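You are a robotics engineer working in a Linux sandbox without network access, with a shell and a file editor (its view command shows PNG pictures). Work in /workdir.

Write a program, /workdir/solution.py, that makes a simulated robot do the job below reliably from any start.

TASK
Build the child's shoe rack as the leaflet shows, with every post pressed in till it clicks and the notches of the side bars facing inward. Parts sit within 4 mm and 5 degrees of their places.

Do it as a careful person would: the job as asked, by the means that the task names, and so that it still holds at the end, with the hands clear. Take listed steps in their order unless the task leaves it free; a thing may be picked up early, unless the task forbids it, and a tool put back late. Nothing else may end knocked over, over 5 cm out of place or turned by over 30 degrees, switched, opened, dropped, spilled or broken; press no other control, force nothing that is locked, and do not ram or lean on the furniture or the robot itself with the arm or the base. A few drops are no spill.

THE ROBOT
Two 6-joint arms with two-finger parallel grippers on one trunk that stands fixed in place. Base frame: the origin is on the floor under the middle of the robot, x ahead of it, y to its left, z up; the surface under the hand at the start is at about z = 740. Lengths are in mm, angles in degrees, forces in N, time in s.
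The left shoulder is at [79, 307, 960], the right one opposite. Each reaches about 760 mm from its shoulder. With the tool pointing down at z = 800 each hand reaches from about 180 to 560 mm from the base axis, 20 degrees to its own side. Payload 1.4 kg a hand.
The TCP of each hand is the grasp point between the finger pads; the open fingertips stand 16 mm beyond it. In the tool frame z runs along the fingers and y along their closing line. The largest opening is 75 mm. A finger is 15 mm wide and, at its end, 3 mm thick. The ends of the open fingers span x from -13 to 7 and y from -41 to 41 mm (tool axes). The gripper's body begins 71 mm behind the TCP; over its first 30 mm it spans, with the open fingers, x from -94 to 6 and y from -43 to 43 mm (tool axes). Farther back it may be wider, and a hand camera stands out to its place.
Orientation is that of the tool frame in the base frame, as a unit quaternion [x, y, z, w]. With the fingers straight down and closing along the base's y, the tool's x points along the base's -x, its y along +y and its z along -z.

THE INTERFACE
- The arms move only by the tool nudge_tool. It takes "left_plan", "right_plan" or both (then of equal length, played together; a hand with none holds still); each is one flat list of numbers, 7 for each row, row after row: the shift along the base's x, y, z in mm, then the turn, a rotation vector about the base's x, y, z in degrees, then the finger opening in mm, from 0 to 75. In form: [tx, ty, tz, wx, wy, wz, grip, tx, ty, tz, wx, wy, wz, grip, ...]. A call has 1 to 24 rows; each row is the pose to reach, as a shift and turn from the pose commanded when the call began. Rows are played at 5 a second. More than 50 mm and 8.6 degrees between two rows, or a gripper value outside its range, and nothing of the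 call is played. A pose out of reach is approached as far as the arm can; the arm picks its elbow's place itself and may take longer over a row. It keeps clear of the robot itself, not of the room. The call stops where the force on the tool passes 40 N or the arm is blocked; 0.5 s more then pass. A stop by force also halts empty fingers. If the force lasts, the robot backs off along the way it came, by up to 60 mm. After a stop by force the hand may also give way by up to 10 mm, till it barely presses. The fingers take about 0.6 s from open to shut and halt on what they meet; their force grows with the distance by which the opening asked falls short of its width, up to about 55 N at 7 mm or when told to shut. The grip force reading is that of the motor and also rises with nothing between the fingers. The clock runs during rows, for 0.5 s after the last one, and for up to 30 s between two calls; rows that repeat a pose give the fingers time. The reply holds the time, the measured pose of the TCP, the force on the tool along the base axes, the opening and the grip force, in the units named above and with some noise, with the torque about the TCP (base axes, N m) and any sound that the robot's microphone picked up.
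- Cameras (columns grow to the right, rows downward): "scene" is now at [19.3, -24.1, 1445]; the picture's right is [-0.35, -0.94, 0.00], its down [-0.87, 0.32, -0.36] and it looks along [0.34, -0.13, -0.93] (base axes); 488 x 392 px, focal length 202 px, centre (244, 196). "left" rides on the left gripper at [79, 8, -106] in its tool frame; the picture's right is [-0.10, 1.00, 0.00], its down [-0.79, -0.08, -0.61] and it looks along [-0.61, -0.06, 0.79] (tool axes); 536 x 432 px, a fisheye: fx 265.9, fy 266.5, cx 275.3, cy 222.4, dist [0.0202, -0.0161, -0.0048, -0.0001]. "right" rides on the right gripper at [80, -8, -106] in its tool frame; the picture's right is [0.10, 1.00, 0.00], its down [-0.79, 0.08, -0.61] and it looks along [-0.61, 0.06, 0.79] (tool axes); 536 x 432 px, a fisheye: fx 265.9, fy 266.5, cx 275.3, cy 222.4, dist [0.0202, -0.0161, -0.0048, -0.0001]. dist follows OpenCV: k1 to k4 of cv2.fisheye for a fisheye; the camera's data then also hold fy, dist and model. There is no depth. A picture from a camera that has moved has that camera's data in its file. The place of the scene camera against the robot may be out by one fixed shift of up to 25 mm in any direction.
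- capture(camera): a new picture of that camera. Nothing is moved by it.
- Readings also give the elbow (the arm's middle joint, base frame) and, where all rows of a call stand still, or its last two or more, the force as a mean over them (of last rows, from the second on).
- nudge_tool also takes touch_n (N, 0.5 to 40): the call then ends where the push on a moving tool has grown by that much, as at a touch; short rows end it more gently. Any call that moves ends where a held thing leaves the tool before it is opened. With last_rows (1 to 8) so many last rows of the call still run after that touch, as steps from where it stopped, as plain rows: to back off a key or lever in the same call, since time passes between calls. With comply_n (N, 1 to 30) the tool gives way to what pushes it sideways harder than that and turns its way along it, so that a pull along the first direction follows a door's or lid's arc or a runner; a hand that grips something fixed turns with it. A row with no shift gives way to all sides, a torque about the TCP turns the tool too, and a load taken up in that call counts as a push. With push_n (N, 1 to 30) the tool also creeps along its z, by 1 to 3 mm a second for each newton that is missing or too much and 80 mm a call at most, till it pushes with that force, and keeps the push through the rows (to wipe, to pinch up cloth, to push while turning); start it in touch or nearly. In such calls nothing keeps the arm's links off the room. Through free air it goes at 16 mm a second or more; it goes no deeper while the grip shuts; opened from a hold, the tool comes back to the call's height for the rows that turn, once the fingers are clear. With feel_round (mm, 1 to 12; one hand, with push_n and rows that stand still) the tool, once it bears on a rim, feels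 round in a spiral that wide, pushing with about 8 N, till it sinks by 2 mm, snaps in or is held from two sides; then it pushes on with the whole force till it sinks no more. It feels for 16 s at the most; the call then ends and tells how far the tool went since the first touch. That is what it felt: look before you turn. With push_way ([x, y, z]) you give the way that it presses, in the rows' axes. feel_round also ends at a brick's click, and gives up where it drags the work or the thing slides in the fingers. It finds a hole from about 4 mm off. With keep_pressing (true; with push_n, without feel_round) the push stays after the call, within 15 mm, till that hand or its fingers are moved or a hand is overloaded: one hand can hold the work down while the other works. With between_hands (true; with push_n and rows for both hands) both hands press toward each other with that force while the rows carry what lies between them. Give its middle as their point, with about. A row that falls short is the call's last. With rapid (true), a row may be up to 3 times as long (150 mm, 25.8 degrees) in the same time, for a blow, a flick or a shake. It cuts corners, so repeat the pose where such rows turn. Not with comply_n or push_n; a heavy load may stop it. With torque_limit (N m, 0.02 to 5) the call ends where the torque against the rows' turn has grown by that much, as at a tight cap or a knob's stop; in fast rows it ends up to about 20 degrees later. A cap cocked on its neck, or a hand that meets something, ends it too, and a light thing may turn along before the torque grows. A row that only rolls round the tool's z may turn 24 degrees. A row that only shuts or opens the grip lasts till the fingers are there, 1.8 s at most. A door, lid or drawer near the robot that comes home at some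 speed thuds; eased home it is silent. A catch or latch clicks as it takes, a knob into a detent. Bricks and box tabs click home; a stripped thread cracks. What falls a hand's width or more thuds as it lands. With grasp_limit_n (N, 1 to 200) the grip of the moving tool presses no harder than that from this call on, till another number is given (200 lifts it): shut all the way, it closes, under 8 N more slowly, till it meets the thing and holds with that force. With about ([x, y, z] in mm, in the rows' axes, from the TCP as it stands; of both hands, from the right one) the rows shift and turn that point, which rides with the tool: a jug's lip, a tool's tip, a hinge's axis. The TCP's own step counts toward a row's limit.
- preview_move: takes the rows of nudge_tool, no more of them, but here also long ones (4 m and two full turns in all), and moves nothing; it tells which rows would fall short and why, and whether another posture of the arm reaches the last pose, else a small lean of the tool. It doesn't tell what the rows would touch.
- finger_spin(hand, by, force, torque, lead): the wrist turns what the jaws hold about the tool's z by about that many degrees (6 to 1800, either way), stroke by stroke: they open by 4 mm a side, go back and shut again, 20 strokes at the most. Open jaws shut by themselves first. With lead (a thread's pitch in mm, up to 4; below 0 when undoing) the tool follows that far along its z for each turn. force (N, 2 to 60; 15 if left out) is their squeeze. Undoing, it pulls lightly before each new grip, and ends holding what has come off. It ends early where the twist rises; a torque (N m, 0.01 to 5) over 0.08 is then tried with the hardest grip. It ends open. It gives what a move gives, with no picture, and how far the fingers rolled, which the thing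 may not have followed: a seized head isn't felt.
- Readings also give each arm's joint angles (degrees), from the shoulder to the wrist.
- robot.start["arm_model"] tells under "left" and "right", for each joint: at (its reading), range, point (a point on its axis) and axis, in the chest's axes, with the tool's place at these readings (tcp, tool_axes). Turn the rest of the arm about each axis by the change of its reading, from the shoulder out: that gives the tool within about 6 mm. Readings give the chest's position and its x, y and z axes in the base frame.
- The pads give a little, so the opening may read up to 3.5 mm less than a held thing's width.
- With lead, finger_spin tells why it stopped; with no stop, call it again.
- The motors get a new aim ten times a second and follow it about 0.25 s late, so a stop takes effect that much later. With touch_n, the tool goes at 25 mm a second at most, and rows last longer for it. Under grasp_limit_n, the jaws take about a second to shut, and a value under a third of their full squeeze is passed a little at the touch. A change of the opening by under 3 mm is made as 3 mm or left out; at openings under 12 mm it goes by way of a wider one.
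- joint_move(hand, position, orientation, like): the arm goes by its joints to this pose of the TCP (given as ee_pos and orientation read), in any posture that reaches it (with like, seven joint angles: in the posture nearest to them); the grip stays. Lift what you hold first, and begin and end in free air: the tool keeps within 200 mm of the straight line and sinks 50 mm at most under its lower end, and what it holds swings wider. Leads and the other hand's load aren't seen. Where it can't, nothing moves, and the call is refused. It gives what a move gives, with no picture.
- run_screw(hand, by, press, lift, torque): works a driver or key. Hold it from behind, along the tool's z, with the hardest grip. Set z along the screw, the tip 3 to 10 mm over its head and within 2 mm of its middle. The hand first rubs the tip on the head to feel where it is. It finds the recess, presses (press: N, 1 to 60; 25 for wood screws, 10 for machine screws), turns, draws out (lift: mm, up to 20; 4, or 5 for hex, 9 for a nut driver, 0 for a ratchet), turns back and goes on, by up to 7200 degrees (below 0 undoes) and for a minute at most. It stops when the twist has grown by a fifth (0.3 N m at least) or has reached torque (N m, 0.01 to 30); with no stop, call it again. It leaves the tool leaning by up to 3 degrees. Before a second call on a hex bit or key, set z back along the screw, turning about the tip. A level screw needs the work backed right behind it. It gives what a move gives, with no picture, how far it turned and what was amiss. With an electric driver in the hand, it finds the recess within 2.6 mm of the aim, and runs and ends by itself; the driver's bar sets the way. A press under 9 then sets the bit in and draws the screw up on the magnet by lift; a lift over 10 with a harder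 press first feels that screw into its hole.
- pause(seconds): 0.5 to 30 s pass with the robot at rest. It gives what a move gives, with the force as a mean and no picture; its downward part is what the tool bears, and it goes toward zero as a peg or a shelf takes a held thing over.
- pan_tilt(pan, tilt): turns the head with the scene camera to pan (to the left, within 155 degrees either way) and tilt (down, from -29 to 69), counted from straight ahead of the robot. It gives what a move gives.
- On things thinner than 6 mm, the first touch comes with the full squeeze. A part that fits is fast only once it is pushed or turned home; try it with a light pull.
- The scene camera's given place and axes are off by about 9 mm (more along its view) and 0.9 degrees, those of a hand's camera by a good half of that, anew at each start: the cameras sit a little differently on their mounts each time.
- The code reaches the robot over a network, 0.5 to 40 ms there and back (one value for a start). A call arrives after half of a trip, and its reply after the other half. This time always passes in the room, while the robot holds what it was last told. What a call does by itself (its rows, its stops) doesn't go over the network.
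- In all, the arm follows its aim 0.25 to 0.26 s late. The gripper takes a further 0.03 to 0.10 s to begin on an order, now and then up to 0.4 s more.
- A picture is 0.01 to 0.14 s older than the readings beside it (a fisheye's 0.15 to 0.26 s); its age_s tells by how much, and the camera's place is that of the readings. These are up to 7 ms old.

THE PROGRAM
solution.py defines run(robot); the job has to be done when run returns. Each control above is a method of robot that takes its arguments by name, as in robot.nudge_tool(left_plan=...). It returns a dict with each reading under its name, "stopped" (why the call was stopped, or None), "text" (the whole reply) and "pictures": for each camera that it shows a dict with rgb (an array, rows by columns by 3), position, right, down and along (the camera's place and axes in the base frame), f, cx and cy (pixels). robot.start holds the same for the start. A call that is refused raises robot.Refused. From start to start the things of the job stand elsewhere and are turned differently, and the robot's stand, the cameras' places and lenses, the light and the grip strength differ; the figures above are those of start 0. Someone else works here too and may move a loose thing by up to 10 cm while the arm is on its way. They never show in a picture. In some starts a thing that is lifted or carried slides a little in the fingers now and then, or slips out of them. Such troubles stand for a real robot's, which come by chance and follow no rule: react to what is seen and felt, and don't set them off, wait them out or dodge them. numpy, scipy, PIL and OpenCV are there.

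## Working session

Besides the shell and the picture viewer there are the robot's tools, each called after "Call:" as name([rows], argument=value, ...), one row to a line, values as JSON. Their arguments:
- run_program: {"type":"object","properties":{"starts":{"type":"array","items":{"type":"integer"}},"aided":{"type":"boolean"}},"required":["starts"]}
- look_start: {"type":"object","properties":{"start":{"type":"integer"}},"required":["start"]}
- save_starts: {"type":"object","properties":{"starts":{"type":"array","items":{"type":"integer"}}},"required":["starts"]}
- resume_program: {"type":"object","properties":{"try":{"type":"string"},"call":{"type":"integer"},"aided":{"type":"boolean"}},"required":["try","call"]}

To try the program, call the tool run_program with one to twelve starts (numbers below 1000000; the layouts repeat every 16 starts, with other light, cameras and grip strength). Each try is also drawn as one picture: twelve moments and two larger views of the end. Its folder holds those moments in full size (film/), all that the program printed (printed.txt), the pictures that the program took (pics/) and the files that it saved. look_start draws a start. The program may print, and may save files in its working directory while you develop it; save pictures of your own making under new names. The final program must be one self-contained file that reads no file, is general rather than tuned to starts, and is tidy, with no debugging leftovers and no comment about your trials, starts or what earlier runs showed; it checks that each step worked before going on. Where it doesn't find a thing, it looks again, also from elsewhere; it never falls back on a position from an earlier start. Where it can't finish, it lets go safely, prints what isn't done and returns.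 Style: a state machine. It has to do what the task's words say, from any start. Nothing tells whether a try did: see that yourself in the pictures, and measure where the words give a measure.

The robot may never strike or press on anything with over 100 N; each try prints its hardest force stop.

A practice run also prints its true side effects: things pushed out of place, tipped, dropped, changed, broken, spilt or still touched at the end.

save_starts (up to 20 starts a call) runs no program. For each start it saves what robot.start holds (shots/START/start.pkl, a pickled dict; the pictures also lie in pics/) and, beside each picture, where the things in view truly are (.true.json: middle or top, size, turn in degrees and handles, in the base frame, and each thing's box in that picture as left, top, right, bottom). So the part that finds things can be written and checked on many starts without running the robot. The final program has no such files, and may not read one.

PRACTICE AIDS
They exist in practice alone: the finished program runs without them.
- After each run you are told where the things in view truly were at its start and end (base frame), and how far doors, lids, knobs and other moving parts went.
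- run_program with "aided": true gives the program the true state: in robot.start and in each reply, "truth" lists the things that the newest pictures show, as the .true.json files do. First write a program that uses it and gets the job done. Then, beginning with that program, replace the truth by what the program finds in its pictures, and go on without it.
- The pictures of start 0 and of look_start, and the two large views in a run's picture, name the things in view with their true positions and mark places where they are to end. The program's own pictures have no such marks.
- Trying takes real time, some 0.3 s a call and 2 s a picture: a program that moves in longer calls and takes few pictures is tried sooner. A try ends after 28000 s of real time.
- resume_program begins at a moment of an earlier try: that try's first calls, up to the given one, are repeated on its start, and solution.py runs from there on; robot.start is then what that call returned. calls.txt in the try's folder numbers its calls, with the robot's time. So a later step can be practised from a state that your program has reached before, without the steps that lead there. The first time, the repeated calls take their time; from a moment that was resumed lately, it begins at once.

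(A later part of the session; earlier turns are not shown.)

Call:
run_program(starts=[0,3,9,14], aided=true)

```text
start 0: the program ran to its end; ended at 175 s after 92 calls; force stops 4, the hardest at 47 N; side effects: none; picture: runs/012_start0/film.png
truly, at the start (base frame, mm): bottom shelf middle [357.0, -115.0, 753.0], turned -89.0 degrees; middle side bar middle [251.0, 298.0, 760.0], turned -92.0 degrees; middle side bar middle [241.0, 139.0, 760.0], turned 96.0 degrees; rack rail middle [325.0, -359.0, 758.0], turned 0.0 degrees; rack rail middle [325.0, -399.0, 758.0], turned 0.0 degrees; rack rail middle [325.0, -439.0, 758.0], turned 0.0 degrees; top side bar middle [241.0, 203.0, 759.0], turned -85.0 degrees; top side bar middle [287.0, 86.0, 759.0], turned 88.0 degrees; rack rail middle [325.0, -479.0, 758.0], turned 0.0 degrees; rack rail middle [325.0, -519.0, 758.0], turned 0.0 degrees; rack rail middle [325.0, -559.0, 758.0], turned 0.0 degrees; rack post middle [415.0, 274.0, 807.0], turned -87.0 degrees; rack post middle [417.0, 224.0, 807.0], turned -87.0 degrees; rack post middle [420.0, 174.0, 807.0], turned -87.0 degrees; rack post middle [422.0, 124.0, 807.0], turned -87.0 degrees; rack post middle [465.0, 276.0, 807.0], turned -87.0 degrees
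truly, at the end (base frame, mm): bottom shelf middle [357.0, -115.0, 753.0], turned -89.0 degrees; middle side bar middle [251.0, 298.0, 760.0], turned -92.0 degrees; middle side bar middle [241.0, 139.0, 760.0], turned 96.0 degrees; rack rail middle [325.0, -359.0, 758.0], turned 0.0 degrees; rack rail middle [325.0, -399.0, 758.0], turned 0.0 degrees; rack rail middle [325.0, -439.0, 758.0], turned 0.0 degrees; top side bar middle [241.0, 203.0, 759.0], turned -85.0 degrees; top side bar middle [287.0, 86.0, 759.0], turned 88.0 degrees; rack rail middle [325.0, -479.0, 758.0], turned 0.0 degrees; rack rail middle [325.0, -519.0, 758.0], turned 0.0 degrees; rack rail middle [325.0, -559.0, 758.0], turned 0.0 degrees; rack post middle [415.0, 274.0, 807.0], turned -87.0 degrees; rack post middle [417.0, 224.0, 807.0], turned -87.0 degrees; rack post middle [420.0, 174.0, 807.0], turned -87.0 degrees; rack post middle [422.0, 124.0, 807.0], turned -87.0 degrees; rack post middle [465.0, 276.0, 807.0], turned -87.0 degrees
   3.14 -3.88  1.    1.  ]
ilc3 ['stops so far: 4, the hardest at 47 N']
  n 3 tip err [ 4.74  3.91 -1.17] e [0.56 1.6  0.31 0.53 1.59 0.45]
ilc3 ['stops so far: 4, the hardest at 47 N']
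  n 3 tip err [-2.64  0.15  1.2 ] e [ 0.45  1.74  0.53 -0.2   1.52  0.21]
ilc3 ['stops so far: 4, the hardest at 47 N']
  n 3 tip err [ 0.26  1.97 -0.1 ] e [0.29 1.91 0.14 0.35 1.61 0.  ]
ilc3 ['stops so far: 4, the hardest at 47 N']
  n 3 tip err [ 1.18 -0.15 -0.9 ] e [0.31 1.82 0.   0.73 1.53 0.06]
ilc7 ['stops so far: 4, the hardest at 47 N']
  n 7 tip err [4.   5.2  0.73] e [0.42 1.75 0.59 0.06 1.52 0.13]
ilc7 ['stops so far: 4, the hardest at 47 N']
  n 7 tip err [ 0.43  0.27 -0.2 ] e [ 0.53  1.59  0.78 -0.    1.74  0.11]
ilc7 ['stops so far: 4, the hardest at 47 N']
  n 7 tip err [ 0.58 -0.8   0.5 ] e [0.58 1.82 0.48 0.34 1.65 0.21]
ilc7 ['stops so far: 4, the hardest at 47 N']
  n 7 tip err [ 0.14  0.21 -0.8 ] e [0.56 1.5  0.82 0.11 1.58 0.07]
cont ['stops so far: 4, the hardest at 47 N']
  cont tip err [-0.92 -0.61  0.  ] e [ 0.54  1.36  1.13 -0.39  1.46 -0.05]
cont ['stops so far: 4, the hardest at 47 N']
  cont tip err [-1.03 -0.48 -0.4 ] e [ 0.49  1.45  0.89 -0.15  1.38 -0.06]
go ['stops so far: 4, the hardest at 47 N']
right [380, 160, 920] lead [ 0.4   0.93  3.38 -4.32  1.    1.  ]
ilc3 ['stops so far: 4, the hardest at 47 N']
  n 3 tip err [ 4.96  4.25 -3.39] e [0.75 0.68 0.83 0.39 1.48 0.32]
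ilc3 ['stops so far: 4, the hardest at 47 N']
  n 3 tip err [-1.62 -0.04  0.1 ] e [0.67 1.03 0.55 0.32 1.55 0.21]
ilc3 ['stops so far: 4, the hardest at 47 N']
  n 3 tip err [1.16 0.6  0.5 ] e [0.6  0.77 0.86 0.32 1.44 0.16]
ilc3 ['stops so far: 4, the hardest at 47 N']
  n 3 tip err [-2.32 -1.98  0.3 ] e [0.76 1.22 0.55 0.02 1.59 0.41]
ilc7 ['stops so far: 4, the hardest at 47 N']
  n 7 tip err [ 4.51  3.7  -4.09] e [0.81 0.83 0.6  0.44 1.58 0.54]
ilc7 ['stops so far: 4, the hardest at 47 N']
  n 7 tip err [-0.44  0.5   1.5 ] e [0.63 0.91 0.86 0.07 1.46 0.31]
ilc7 ['stops so far: 4, the hardest at 47 N']
  n 7 tip err [-0.49  0.61  0.2 ] e [0.68 0.89 0.89 0.06 1.72 0.37]
ilc7 ['stops so far: 4, the hardest at 47 N']
  n 7 tip err [-1.6  -1.19  0.4 ] e [ 0.59  1.23  0.67 -0.15  1.52  0.24]
cont ['stops so far: 4, the hardest at 47 N']
  cont tip err [-0.2  -0.39 -0.2 ] e [ 0.49  1.2   0.65 -0.16  1.31  0.11]
cont ['stops so far: 4, the hardest at 47 N']
  cont tip err [-0.   -0.09  0.1 ] e [ 0.44  1.16  0.76 -0.22  1.29  0.1 ]
go ['stops so far: 4, the hardest at 47 N']

start 3: the program ran to its end; ended at 180 s after 92 calls; force stops 0; side effects: none; picture: runs/012_start3/film.png
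truly, at the start (base frame, mm): bottom shelf middle [451.0, -72.0, 753.0], turned -100.0 degrees; middle side bar middle [449.0, 381.0, 760.0], turned 29.0 degrees; middle side bar middle [415.0, 200.0, 760.0], turned 97.0 degrees; rack rail middle [475.0, -308.0, 758.0], turned 0.0 degrees; rack rail middle [475.0, -348.0, 758.0], turned 0.0 degrees; rack rail middle [475.0, -388.0, 758.0], turned 0.0 degrees; top side bar middle [677.0, 175.0, 759.0], turned -10.0 degrees; top side bar middle [414.0, 143.0, 759.0], turned 88.0 degrees; rack rail middle [475.0, -428.0, 758.0], turned 0.0 degrees; rack rail middle [475.0, -468.0, 758.0], turned 0.0 degrees; rack rail middle [475.0, -508.0, 758.0], turned 0.0 degrees; rack post middle [559.0, 310.0, 807.0], turned -92.0 degrees; rack post middle [558.0, 260.0, 807.0], turned -92.0 degrees; rack post middle [556.0, 210.0, 807.0], turned -92.0 degrees; rack post middle [554.0, 160.0, 807.0], turned -92.0 degrees; rack post middle [609.0, 308.0, 807.0], turned -92.0 degrees
truly, at the end (base frame, mm): bottom shelf middle [451.0, -72.0, 753.0], turned -100.0 degrees; middle side bar middle [449.0, 381.0, 760.0], turned 29.0 degrees; middle side bar middle [415.0, 200.0, 760.0], turned 97.0 degrees; rack rail middle [475.0, -308.0, 758.0], turned 0.0 degrees; rack rail middle [475.0, -348.0, 758.0], turned 0.0 degrees; rack rail middle [475.0, -388.0, 758.0], turned 0.0 degrees; top side bar middle [677.0, 175.0, 759.0], turned -10.0 degrees; top side bar middle [414.0, 143.0, 759.0], turned 88.0 degrees; rack rail middle [475.0, -428.0, 758.0], turned 0.0 degrees; rack rail middle [475.0, -468.0, 758.0], turned 0.0 degrees; rack rail middle [475.0, -508.0, 758.0], turned 0.0 degrees; rack post middle [559.0, 310.0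, 807.0], turned -92.0 degrees; rack post middle [558.0, 260.0, 807.0], turned -92.0 degrees; rack post middle [556.0, 210.0, 807.0], turned -92.0 degrees; rack post middle [554.0, 160.0, 807.0], turned -92.0 degrees; rack post middle [609.0, 308.0, 807.0], turned -92.0 degrees
95  1.27 -1.34  0.92  0.84]
  cont tip err [ 0.38 -1.12  0.  ] e [ 0.29  0.82  1.37 -1.31  0.91  0.85]
left [520, 150, 1000] lead [ 0.4   0.8   4.02 -4.07  1.    1.  ]
  n 3 tip err [ 0.66 -0.26 -1.6 ] e [ 0.32  1.07  1.52 -1.62  0.87  1.01]
  n 3 tip err [-0.07  0.11 -1.4 ] e [ 0.3   1.23  0.93 -1.06  0.73  0.88]
  n 3 tip err [-0.03 -1.28 -0.7 ] e [ 0.45  1.04  1.07 -1.09  1.31  0.85]
  n 3 tip err [ 0.11  1.31 -0.8 ] e [ 0.45  1.11  0.75 -0.81  0.99  0.84]
  n 7 tip err [ 0.77  0.17 -1.5 ] e [ 0.37  1.57  0.65 -0.81  0.85  0.93]
  n 7 tip err [-0.7  -0.73 -0.3 ] e [ 0.3   1.46  0.81 -1.03  0.92  0.9 ]
  n 7 tip err [ 0.06  0.04 -1.5 ] e [ 0.24  1.16  0.97 -1.14  0.79  0.96]
  n 7 tip err [0.   0.62 1.8 ] e [ 0.32  1.36  1.07 -1.33  0.76  0.84]
  cont tip err [1.32 0.48 1.7 ] e [ 0.41  1.41  1.3  -1.41  0.71  0.73]
  cont tip err [1.3 0.1 1.5] e [ 0.34  1.34  1.36 -1.44  0.6   0.63]
right [540, 150, 920] lead [ 0.4   0.8   3.14 -3.88  1.    1.  ]
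  n 3 tip err [-1.33  1.79 -3.  ] e [ 0.17  1.45  0.56 -0.84  1.1   1.01]
  n 3 tip err [ 2.05  0.47 -0.6 ] e [ 0.22  1.01  1.03 -0.87  1.09  0.89]
  n 3 tip err [0.03 0.27 0.2 ] e [ 0.22  1.07  0.97 -0.82  1.01  0.55]
  n 3 tip err [-0.04 -1.49  1.6 ] e [ 0.23  1.17  1.24 -1.27  0.72  0.61]
  n 7 tip err [-0.17  0.72 -3.4 ] e [ 0.34  1.07  1.03 -1.08  1.01  0.82]
  n 7 tip err [-0.29 -0.22  1.3 ] e [ 0.28  1.24  1.1  -1.31  0.88  0.68]
  n 7 tip err [-0.13  0.63  0.6 ] e [ 0.23  1.12  1.45 -1.66  0.96  0.74]
  n 7 tip err [-0.35  0.57 -1.8 ] e [ 0.2   1.19  0.89 -1.03  1.03  0.6 ]
  cont tip err [0.26 0.17 1.  ] e [ 0.25  1.49  0.61 -0.78  1.13  0.5 ]
  cont tip err [-0.76 -0.2   0.1 ] e [ 0.24  1.57  0.3  -0.62  1.11  0.47]
right [380, 160, 920] lead [ 0.4   0.93  3.38 -4.32  1.    1.  ]
  n 3 tip err [-2.91  1.11 -3.69] e [ 0.24  1.15  0.68 -1.1   1.25  0.6 ]
  n 3 tip err [ 1.25 -0.23 -0.6 ] e [ 0.18  0.91  0.75 -0.91  1.08  0.68]
  n 3 tip err [1.91 0.04 0.7 ] e [ 0.11  0.53  1.28 -1.13  0.74  0.41]
  n 3 tip err [-0.82 -0.21 -0.7 ] e [ 0.16  0.6   1.08 -1.05  0.99  0.77]
  n 7 tip err [-0.97 -0.09 -2.89] e [ 0.31  0.73  1.27 -1.41  0.95  0.71]
  n 7 tip err [0.44 0.65 0.  ] e [ 0.22  0.78  1.2  -1.25  0.82  0.36]
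  n 7 tip err [-0.78 -0.35  0.1 ] e [ 0.23  0.82  1.22 -1.4   0.99  0.81]
  n 7 tip err [ 0.26 -1.35  0.1 ] e [ 0.44  0.78  1.33 -1.61  0.88  0.67]
  cont tip err [ 0.87 -0.91  0.4 ] e [ 0.56  1.11  1.07 -1.38  0.73  0.52]
  cont tip err [ 0.77 -0.81  0.3 ] e [ 0.55  1.13  0.99 -1.3   0.74  0.52]

start 9: the program ran to its end; ended at 181 s after 92 calls; force stops 0; side effects: none; picture: runs/012_start9/film.png
truly, at the start (base frame, mm): bottom shelf middle [429.0, -1.0, 753.0], turned -74.0 degrees; middle side bar middle [442.0, 485.0, 760.0], turned -170.0 degrees; middle side bar middle [345.0, 290.0, 760.0], turned 93.0 degrees; rack rail middle [413.0, -225.0, 758.0], turned 0.0 degrees; rack rail middle [413.0, -265.0, 758.0], turned 0.0 degrees; rack rail middle [413.0, -305.0, 758.0], turned 0.0 degrees; top side bar middle [380.0, 359.0, 759.0], turned -86.0 degrees; top side bar middle [344.0, 240.0, 759.0], turned 90.0 degrees; rack rail middle [413.0, -345.0, 758.0], turned 0.0 degrees; rack rail middle [413.0, -385.0, 758.0], turned 0.0 degrees; rack rail middle [412.0, -425.0, 758.0], turned 0.0 degrees; rack post middle [536.0, 411.0, 807.0], turned -96.0 degrees; rack post middle [530.0, 361.0, 807.0], turned -96.0 degrees; rack post middle [525.0, 312.0, 807.0], turned -96.0 degrees; rack post middle [520.0, 262.0, 807.0], turned -96.0 degrees; rack post middle [585.0, 406.0, 807.0], turned -96.0 degrees
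truly, at the end (base frame, mm): bottom shelf middle [429.0, -1.0, 753.0], turned -74.0 degrees; middle side bar middle [442.0, 485.0, 760.0], turned -170.0 degrees; middle side bar middle [345.0, 290.0, 760.0], turned 93.0 degrees; rack rail middle [413.0, -225.0, 758.0], turned 0.0 degrees; rack rail middle [413.0, -265.0, 758.0], turned 0.0 degrees; rack rail middle [413.0, -305.0, 758.0], turned 0.0 degrees; top side bar middle [380.0, 359.0, 759.0], turned -86.0 degrees; top side bar middle [344.0, 240.0, 759.0], turned 90.0 degrees; rack rail middle [413.0, -345.0, 758.0], turned 0.0 degrees; rack rail middle [413.0, -385.0, 758.0], turned 0.0 degrees; rack rail middle [412.0, -425.0, 758.0], turned 0.0 degrees; rack post middle [536.0, 411.0, 807.0], turned -96.0 degrees; rack post middle [530.0, 361.0, 807.0], turned -96.0 degrees; rack post middle [525.0, 312.0, 807.0], turned -96.0 degrees; rack post middle [520.0, 262.0, 807.0], turned -96.0 degrees; rack post middle [585.0, 406.0, 807.0], turned -96.0 degrees
16 -1.64  0.88  0.78]
  cont tip err [-0.28  1.3   0.1 ] e [ 0.13  0.96  1.15 -1.79  0.68  0.69]
left [520, 150, 1000] lead [ 0.4   0.8   4.02 -4.07  1.    1.  ]
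  n 3 tip err [-3.58 -1.96 -3.89] e [ 0.13  1.17  1.16 -1.93  1.07  0.71]
  n 3 tip err [ 0.21  0.41 -0.9 ] e [ 0.03  1.18  0.92 -1.66  0.72  0.74]
  n 3 tip err [ 0.17 -0.79  0.9 ] e [ 0.08  1.25  0.99 -1.69  0.99  0.78]
  n 3 tip err [-2.16  0.07 -1.9 ] e [-0.03  1.22  0.82 -1.89  0.74  0.43]
  n 7 tip err [-2.23 -1.17 -4.29] e [ 0.28  1.23  0.86 -1.43  1.05  0.7 ]
  n 7 tip err [1.01 0.37 0.6 ] e [ 0.17  1.28  0.83 -1.25  0.78  0.86]
  n 7 tip err [-0.59 -1.11  0.4 ] e [ 0.13  1.34  0.85 -1.32  1.04  0.93]
  n 7 tip err [ 0.06 -0.64  0.6 ] e [ 0.13  1.17  1.28 -1.71  1.18  0.89]
  cont tip err [-0.78  0.76 -2.  ] e [ 0.07  1.13  0.98 -1.55  0.85  0.74]
  cont tip err [ 0.1   0.43 -0.3 ] e [ 0.06  1.16  1.22 -1.63  0.85  0.66]
right [540, 150, 920] lead [ 0.4   0.8   3.14 -3.88  1.    1.  ]
  n 3 tip err [-1.81  2.64 -1.6 ] e [ 0.06  1.46  0.89 -1.25  0.93  0.56]
  n 3 tip err [0.73 1.63 0.6 ] e [ 0.    1.21  1.38 -1.49  1.05  0.35]
  n 3 tip err [-0.96 -1.18 -0.5 ] e [ 0.1   1.48  0.88 -1.24  1.25  0.86]
  n 3 tip err [ 0.43 -0.07 -0.5 ] e [ 0.05  1.4   0.87 -1.14  0.97  0.52]
  n 7 tip err [-1.19  0.95 -2.2 ] e [ 0.32  1.47  0.71 -1.04  1.02  0.64]
  n 7 tip err [0.91 0.9  0.9 ] e [ 0.25  1.44  0.89 -1.01  1.04  0.65]
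  n 7 tip err [-0.54  0.51 -0.4 ] e [ 0.17  1.51  0.72 -0.92  0.98  0.55]
  n 7 tip err [0.55 0.89 0.5 ] e [ 0.2   1.22  1.25 -1.27  1.21  0.64]
  cont tip err [-1.74 -0.04 -1.4 ] e [ 0.25  1.19  1.08 -1.34  1.44  0.73]
  cont tip err [-0.95  0.27  0.7 ] e [ 0.23  1.35  1.24 -1.43  1.44  0.76]
right [380, 160, 920] lead [ 0.4   0.93  3.39 -4.32  1.    1.  ]
  n 3 tip err [-2.17 -0.87 -2.49] e [ 0.57  1.09  1.02 -1.5   1.2   0.78]
  n 3 tip err [0.42 0.96 0.2 ] e [ 0.54  1.18  0.93 -1.29  1.28  0.68]
  n 3 tip err [ 0.24  0.76 -0.7 ] e [ 0.52  0.87  1.05 -1.2   1.36  0.59]
  n 3 tip err [ 0.66 -1.51  0.1 ] e [ 0.56  1.01  0.91 -1.11  1.05  0.61]
  n 7 tip err [-1.14  0.71 -2.2 ] e [ 0.47  1.27  0.83 -1.08  1.2   0.55]
  n 7 tip err [ 0.07  0.1  -0.5 ] e [ 0.51  0.94  1.06 -1.17  1.31  0.77]
  n 7 tip err [-0.74  0.41  0.5 ] e [ 0.37  0.92  1.21 -1.44  1.19  0.39]
  n 7 tip err [ 0.01  0.39 -1.7 ] e [ 0.23  0.73  0.98 -1.03  1.2   0.71]
  cont tip err [0.19 0.31 0.8 ] e [ 0.1   0.83  1.03 -1.07  1.11  0.84]
  cont tip err [-0.69 -0.03  0.1 ] e [ 0.09  0.87  0.89 -1.08  1.1   0.71]

start 14: the program ran to its end; ended at 180 s after 92 calls; force stops 0; side effects: none; picture: runs/012_start14/film.png
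truly, at the start (base frame, mm): bottom shelf middle [438.0, 10.0, 753.0], turned -91.0 degrees; middle side bar middle [616.0, 365.0, 760.0], turned -178.0 degrees; middle side bar middle [353.0, 330.0, 760.0], turned 83.0 degrees; rack rail middle [417.0, -222.0, 758.0], turned 0.0 degrees; rack rail middle [417.0, -262.0, 758.0], turned 0.0 degrees; rack rail middle [418.0, -302.0, 758.0], turned 0.0 degrees; top side bar middle [363.0, 391.0, 759.0], turned -96.0 degrees; top side bar middle [370.0, 215.0, 759.0], turned 86.0 degrees; rack rail middle [418.0, -342.0, 758.0], turned 0.0 degrees; rack rail middle [418.0, -382.0, 758.0], turned 0.0 degrees; rack rail middle [418.0, -422.0, 758.0], turned 0.0 degrees; rack post middle [496.0, 401.0, 807.0], turned -84.0 degrees; rack post middle [501.0, 351.0, 807.0], turned -84.0 degrees; rack post middle [506.0, 301.0, 807.0], turned -84.0 degrees; rack post middle [511.0, 251.0, 807.0], turned -84.0 degrees; rack post middle [546.0, 406.0, 807.0], turned -84.0 degrees
truly, at the end (base frame, mm): bottom shelf middle [438.0, 10.0, 753.0], turned -91.0 degrees; middle side bar middle [616.0, 365.0, 760.0], turned -178.0 degrees; middle side bar middle [353.0, 330.0, 760.0], turned 83.0 degrees; rack rail middle [417.0, -222.0, 758.0], turned 0.0 degrees; rack rail middle [417.0, -262.0, 758.0], turned 0.0 degrees; rack rail middle [418.0, -302.0, 758.0], turned 0.0 degrees; top side bar middle [363.0, 391.0, 759.0], turned -96.0 degrees; top side bar middle [370.0, 215.0, 759.0], turned 86.0 degrees; rack rail middle [418.0, -342.0, 758.0], turned 0.0 degrees; rack rail middle [418.0, -382.0, 758.0], turned 0.0 degrees; rack rail middle [418.0, -422.0, 758.0], turned 0.0 degrees; rack post middle [496.0, 401.0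, 807.0], turned -84.0 degrees; rack post middle [501.0, 351.0, 807.0], turned -84.0 degrees; rack post middle [506.0, 301.0, 807.0], turned -84.0 degrees; rack post middle [511.0, 251.0, 807.0], turned -84.0 degrees; rack post middle [546.0, 406.0, 807.0], turned -84.0 degrees
 0.55  0.21]
  cont tip err [0.9  0.58 1.3 ] e [ 0.03  0.87  1.32 -1.64  0.56  0.21]
left [520, 150, 1000] lead [ 0.4   0.8   4.01 -4.07  1.    1.  ]
  n 3 tip err [-2.58 -0.79 -3.79] e [ 0.23  1.27  0.92 -1.55  0.94  0.78]
  n 3 tip err [ 1.23 -1.6  -0.2 ] e [ 0.13  0.9   1.38 -1.66  1.04  0.81]
  n 3 tip err [-1.35 -0.53  0.  ] e [-0.    1.17  1.03 -1.57  0.86  0.54]
  n 3 tip err [ 0.01  0.4  -0.8 ] e [ 0.04  1.1   0.95 -1.47  0.99  0.78]
  n 7 tip err [-0.92 -1.03 -3.  ] e [ 0.39  1.35  0.78 -1.12  1.21  0.77]
  n 7 tip err [-0.98 -0.5  -0.1 ] e [ 0.35  1.21  1.1  -1.56  1.32  0.79]
  n 7 tip err [ 0.73  0.41 -0.9 ] e [ 0.37  1.24  0.76 -1.09  1.15  0.63]
  n 7 tip err [-1.84 -0.41 -0.8 ] e [ 0.36  1.31  0.63 -1.29  1.37  0.67]
  cont tip err [ 0.66 -1.01  0.7 ] e [ 0.36  0.89  1.48 -1.96  1.59  0.7 ]
  cont tip err [-0.75  0.15 -0.8 ] e [ 0.31  1.06  0.95 -1.71  1.2   0.49]
right [540, 150, 920] lead [ 0.4   0.8   3.14 -3.87  1.    1.  ]
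  n 3 tip err [-1.05 -1.62 -2.1 ] e [ 0.57  1.57  0.64 -1.11  1.03  0.96]
  n 3 tip err [ 0.34 -0.   -1.2 ] e [ 0.72  1.35  0.68 -1.02  1.26  0.96]
  n 3 tip err [-0.72  1.    1.1 ] e [ 0.51  1.64  0.52 -1.02  1.17  0.96]
  n 3 tip err [1.14 1.2  0.1 ] e [ 0.34  1.26  1.11 -1.31  1.08  1.06]
  n 7 tip err [-0.06 -0.09 -1.8 ] e [ 0.39  1.34  0.99 -1.19  0.92  0.85]
  n 7 tip err [-0.54 -0.76 -0.1 ] e [ 0.49  1.45  0.83 -1.2   0.95  0.78]
  n 7 tip err [ 0.29 -0.23  0.3 ] e [ 0.52  1.49  0.79 -1.12  0.97  0.89]
  n 7 tip err [-0.94 -0.8  -0.2 ] e [ 0.5   1.58  0.68 -1.23  0.78  0.7 ]
  cont tip err [ 0.07  0.27 -0.2 ] e [ 0.43  1.32  1.04 -1.51  0.61  0.49]
  cont tip err [ 0.17  0.27 -0.6 ] e [ 0.43  1.29  1.   -1.45  0.61  0.49]
right [380, 160, 920] lead [ 0.4   0.93  3.38 -4.31  1.    1.  ]
  n 3 tip err [-1.03 -2.42 -3.19] e [ 0.47  1.12  0.82 -1.26  0.68  0.76]
  n 3 tip err [-0.19  1.12  0.4 ] e [ 0.49  0.93  1.12 -1.46  0.9   0.66]
  n 3 tip err [-0.05  0.6   0.4 ] e [ 0.51  1.07  1.05 -1.42  1.12  0.95]
  n 3 tip err [ 0.46  0.31 -1.3 ] e [ 0.47  0.8   1.02 -1.19  1.02  0.75]
  n 7 tip err [-1.79 -0.43 -4.09] e [ 0.36  0.72  1.02 -1.27  1.    0.76]
  n 7 tip err [ 0.48 -0.08  1.2 ] e [ 0.31  0.96  1.04 -1.35  0.82  0.65]
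  n 7 tip err [-1.59 -0.92 -1.4 ] e [ 0.27  1.14  0.61 -1.23  0.79  0.64]
  n 7 tip err [0.78 1.68 0.8 ] e [ 0.33  1.21  0.66 -1.04  1.2   0.94]
  cont tip err [ 0.27  0.47 -0.4 ] e [ 0.29  0.91  0.89 -1.14  1.18  0.76]
  cont tip err [ 0.04 -0.61  0.1 ] e [ 0.27  0.91  1.03 -1.41  0.9   0.66]
```

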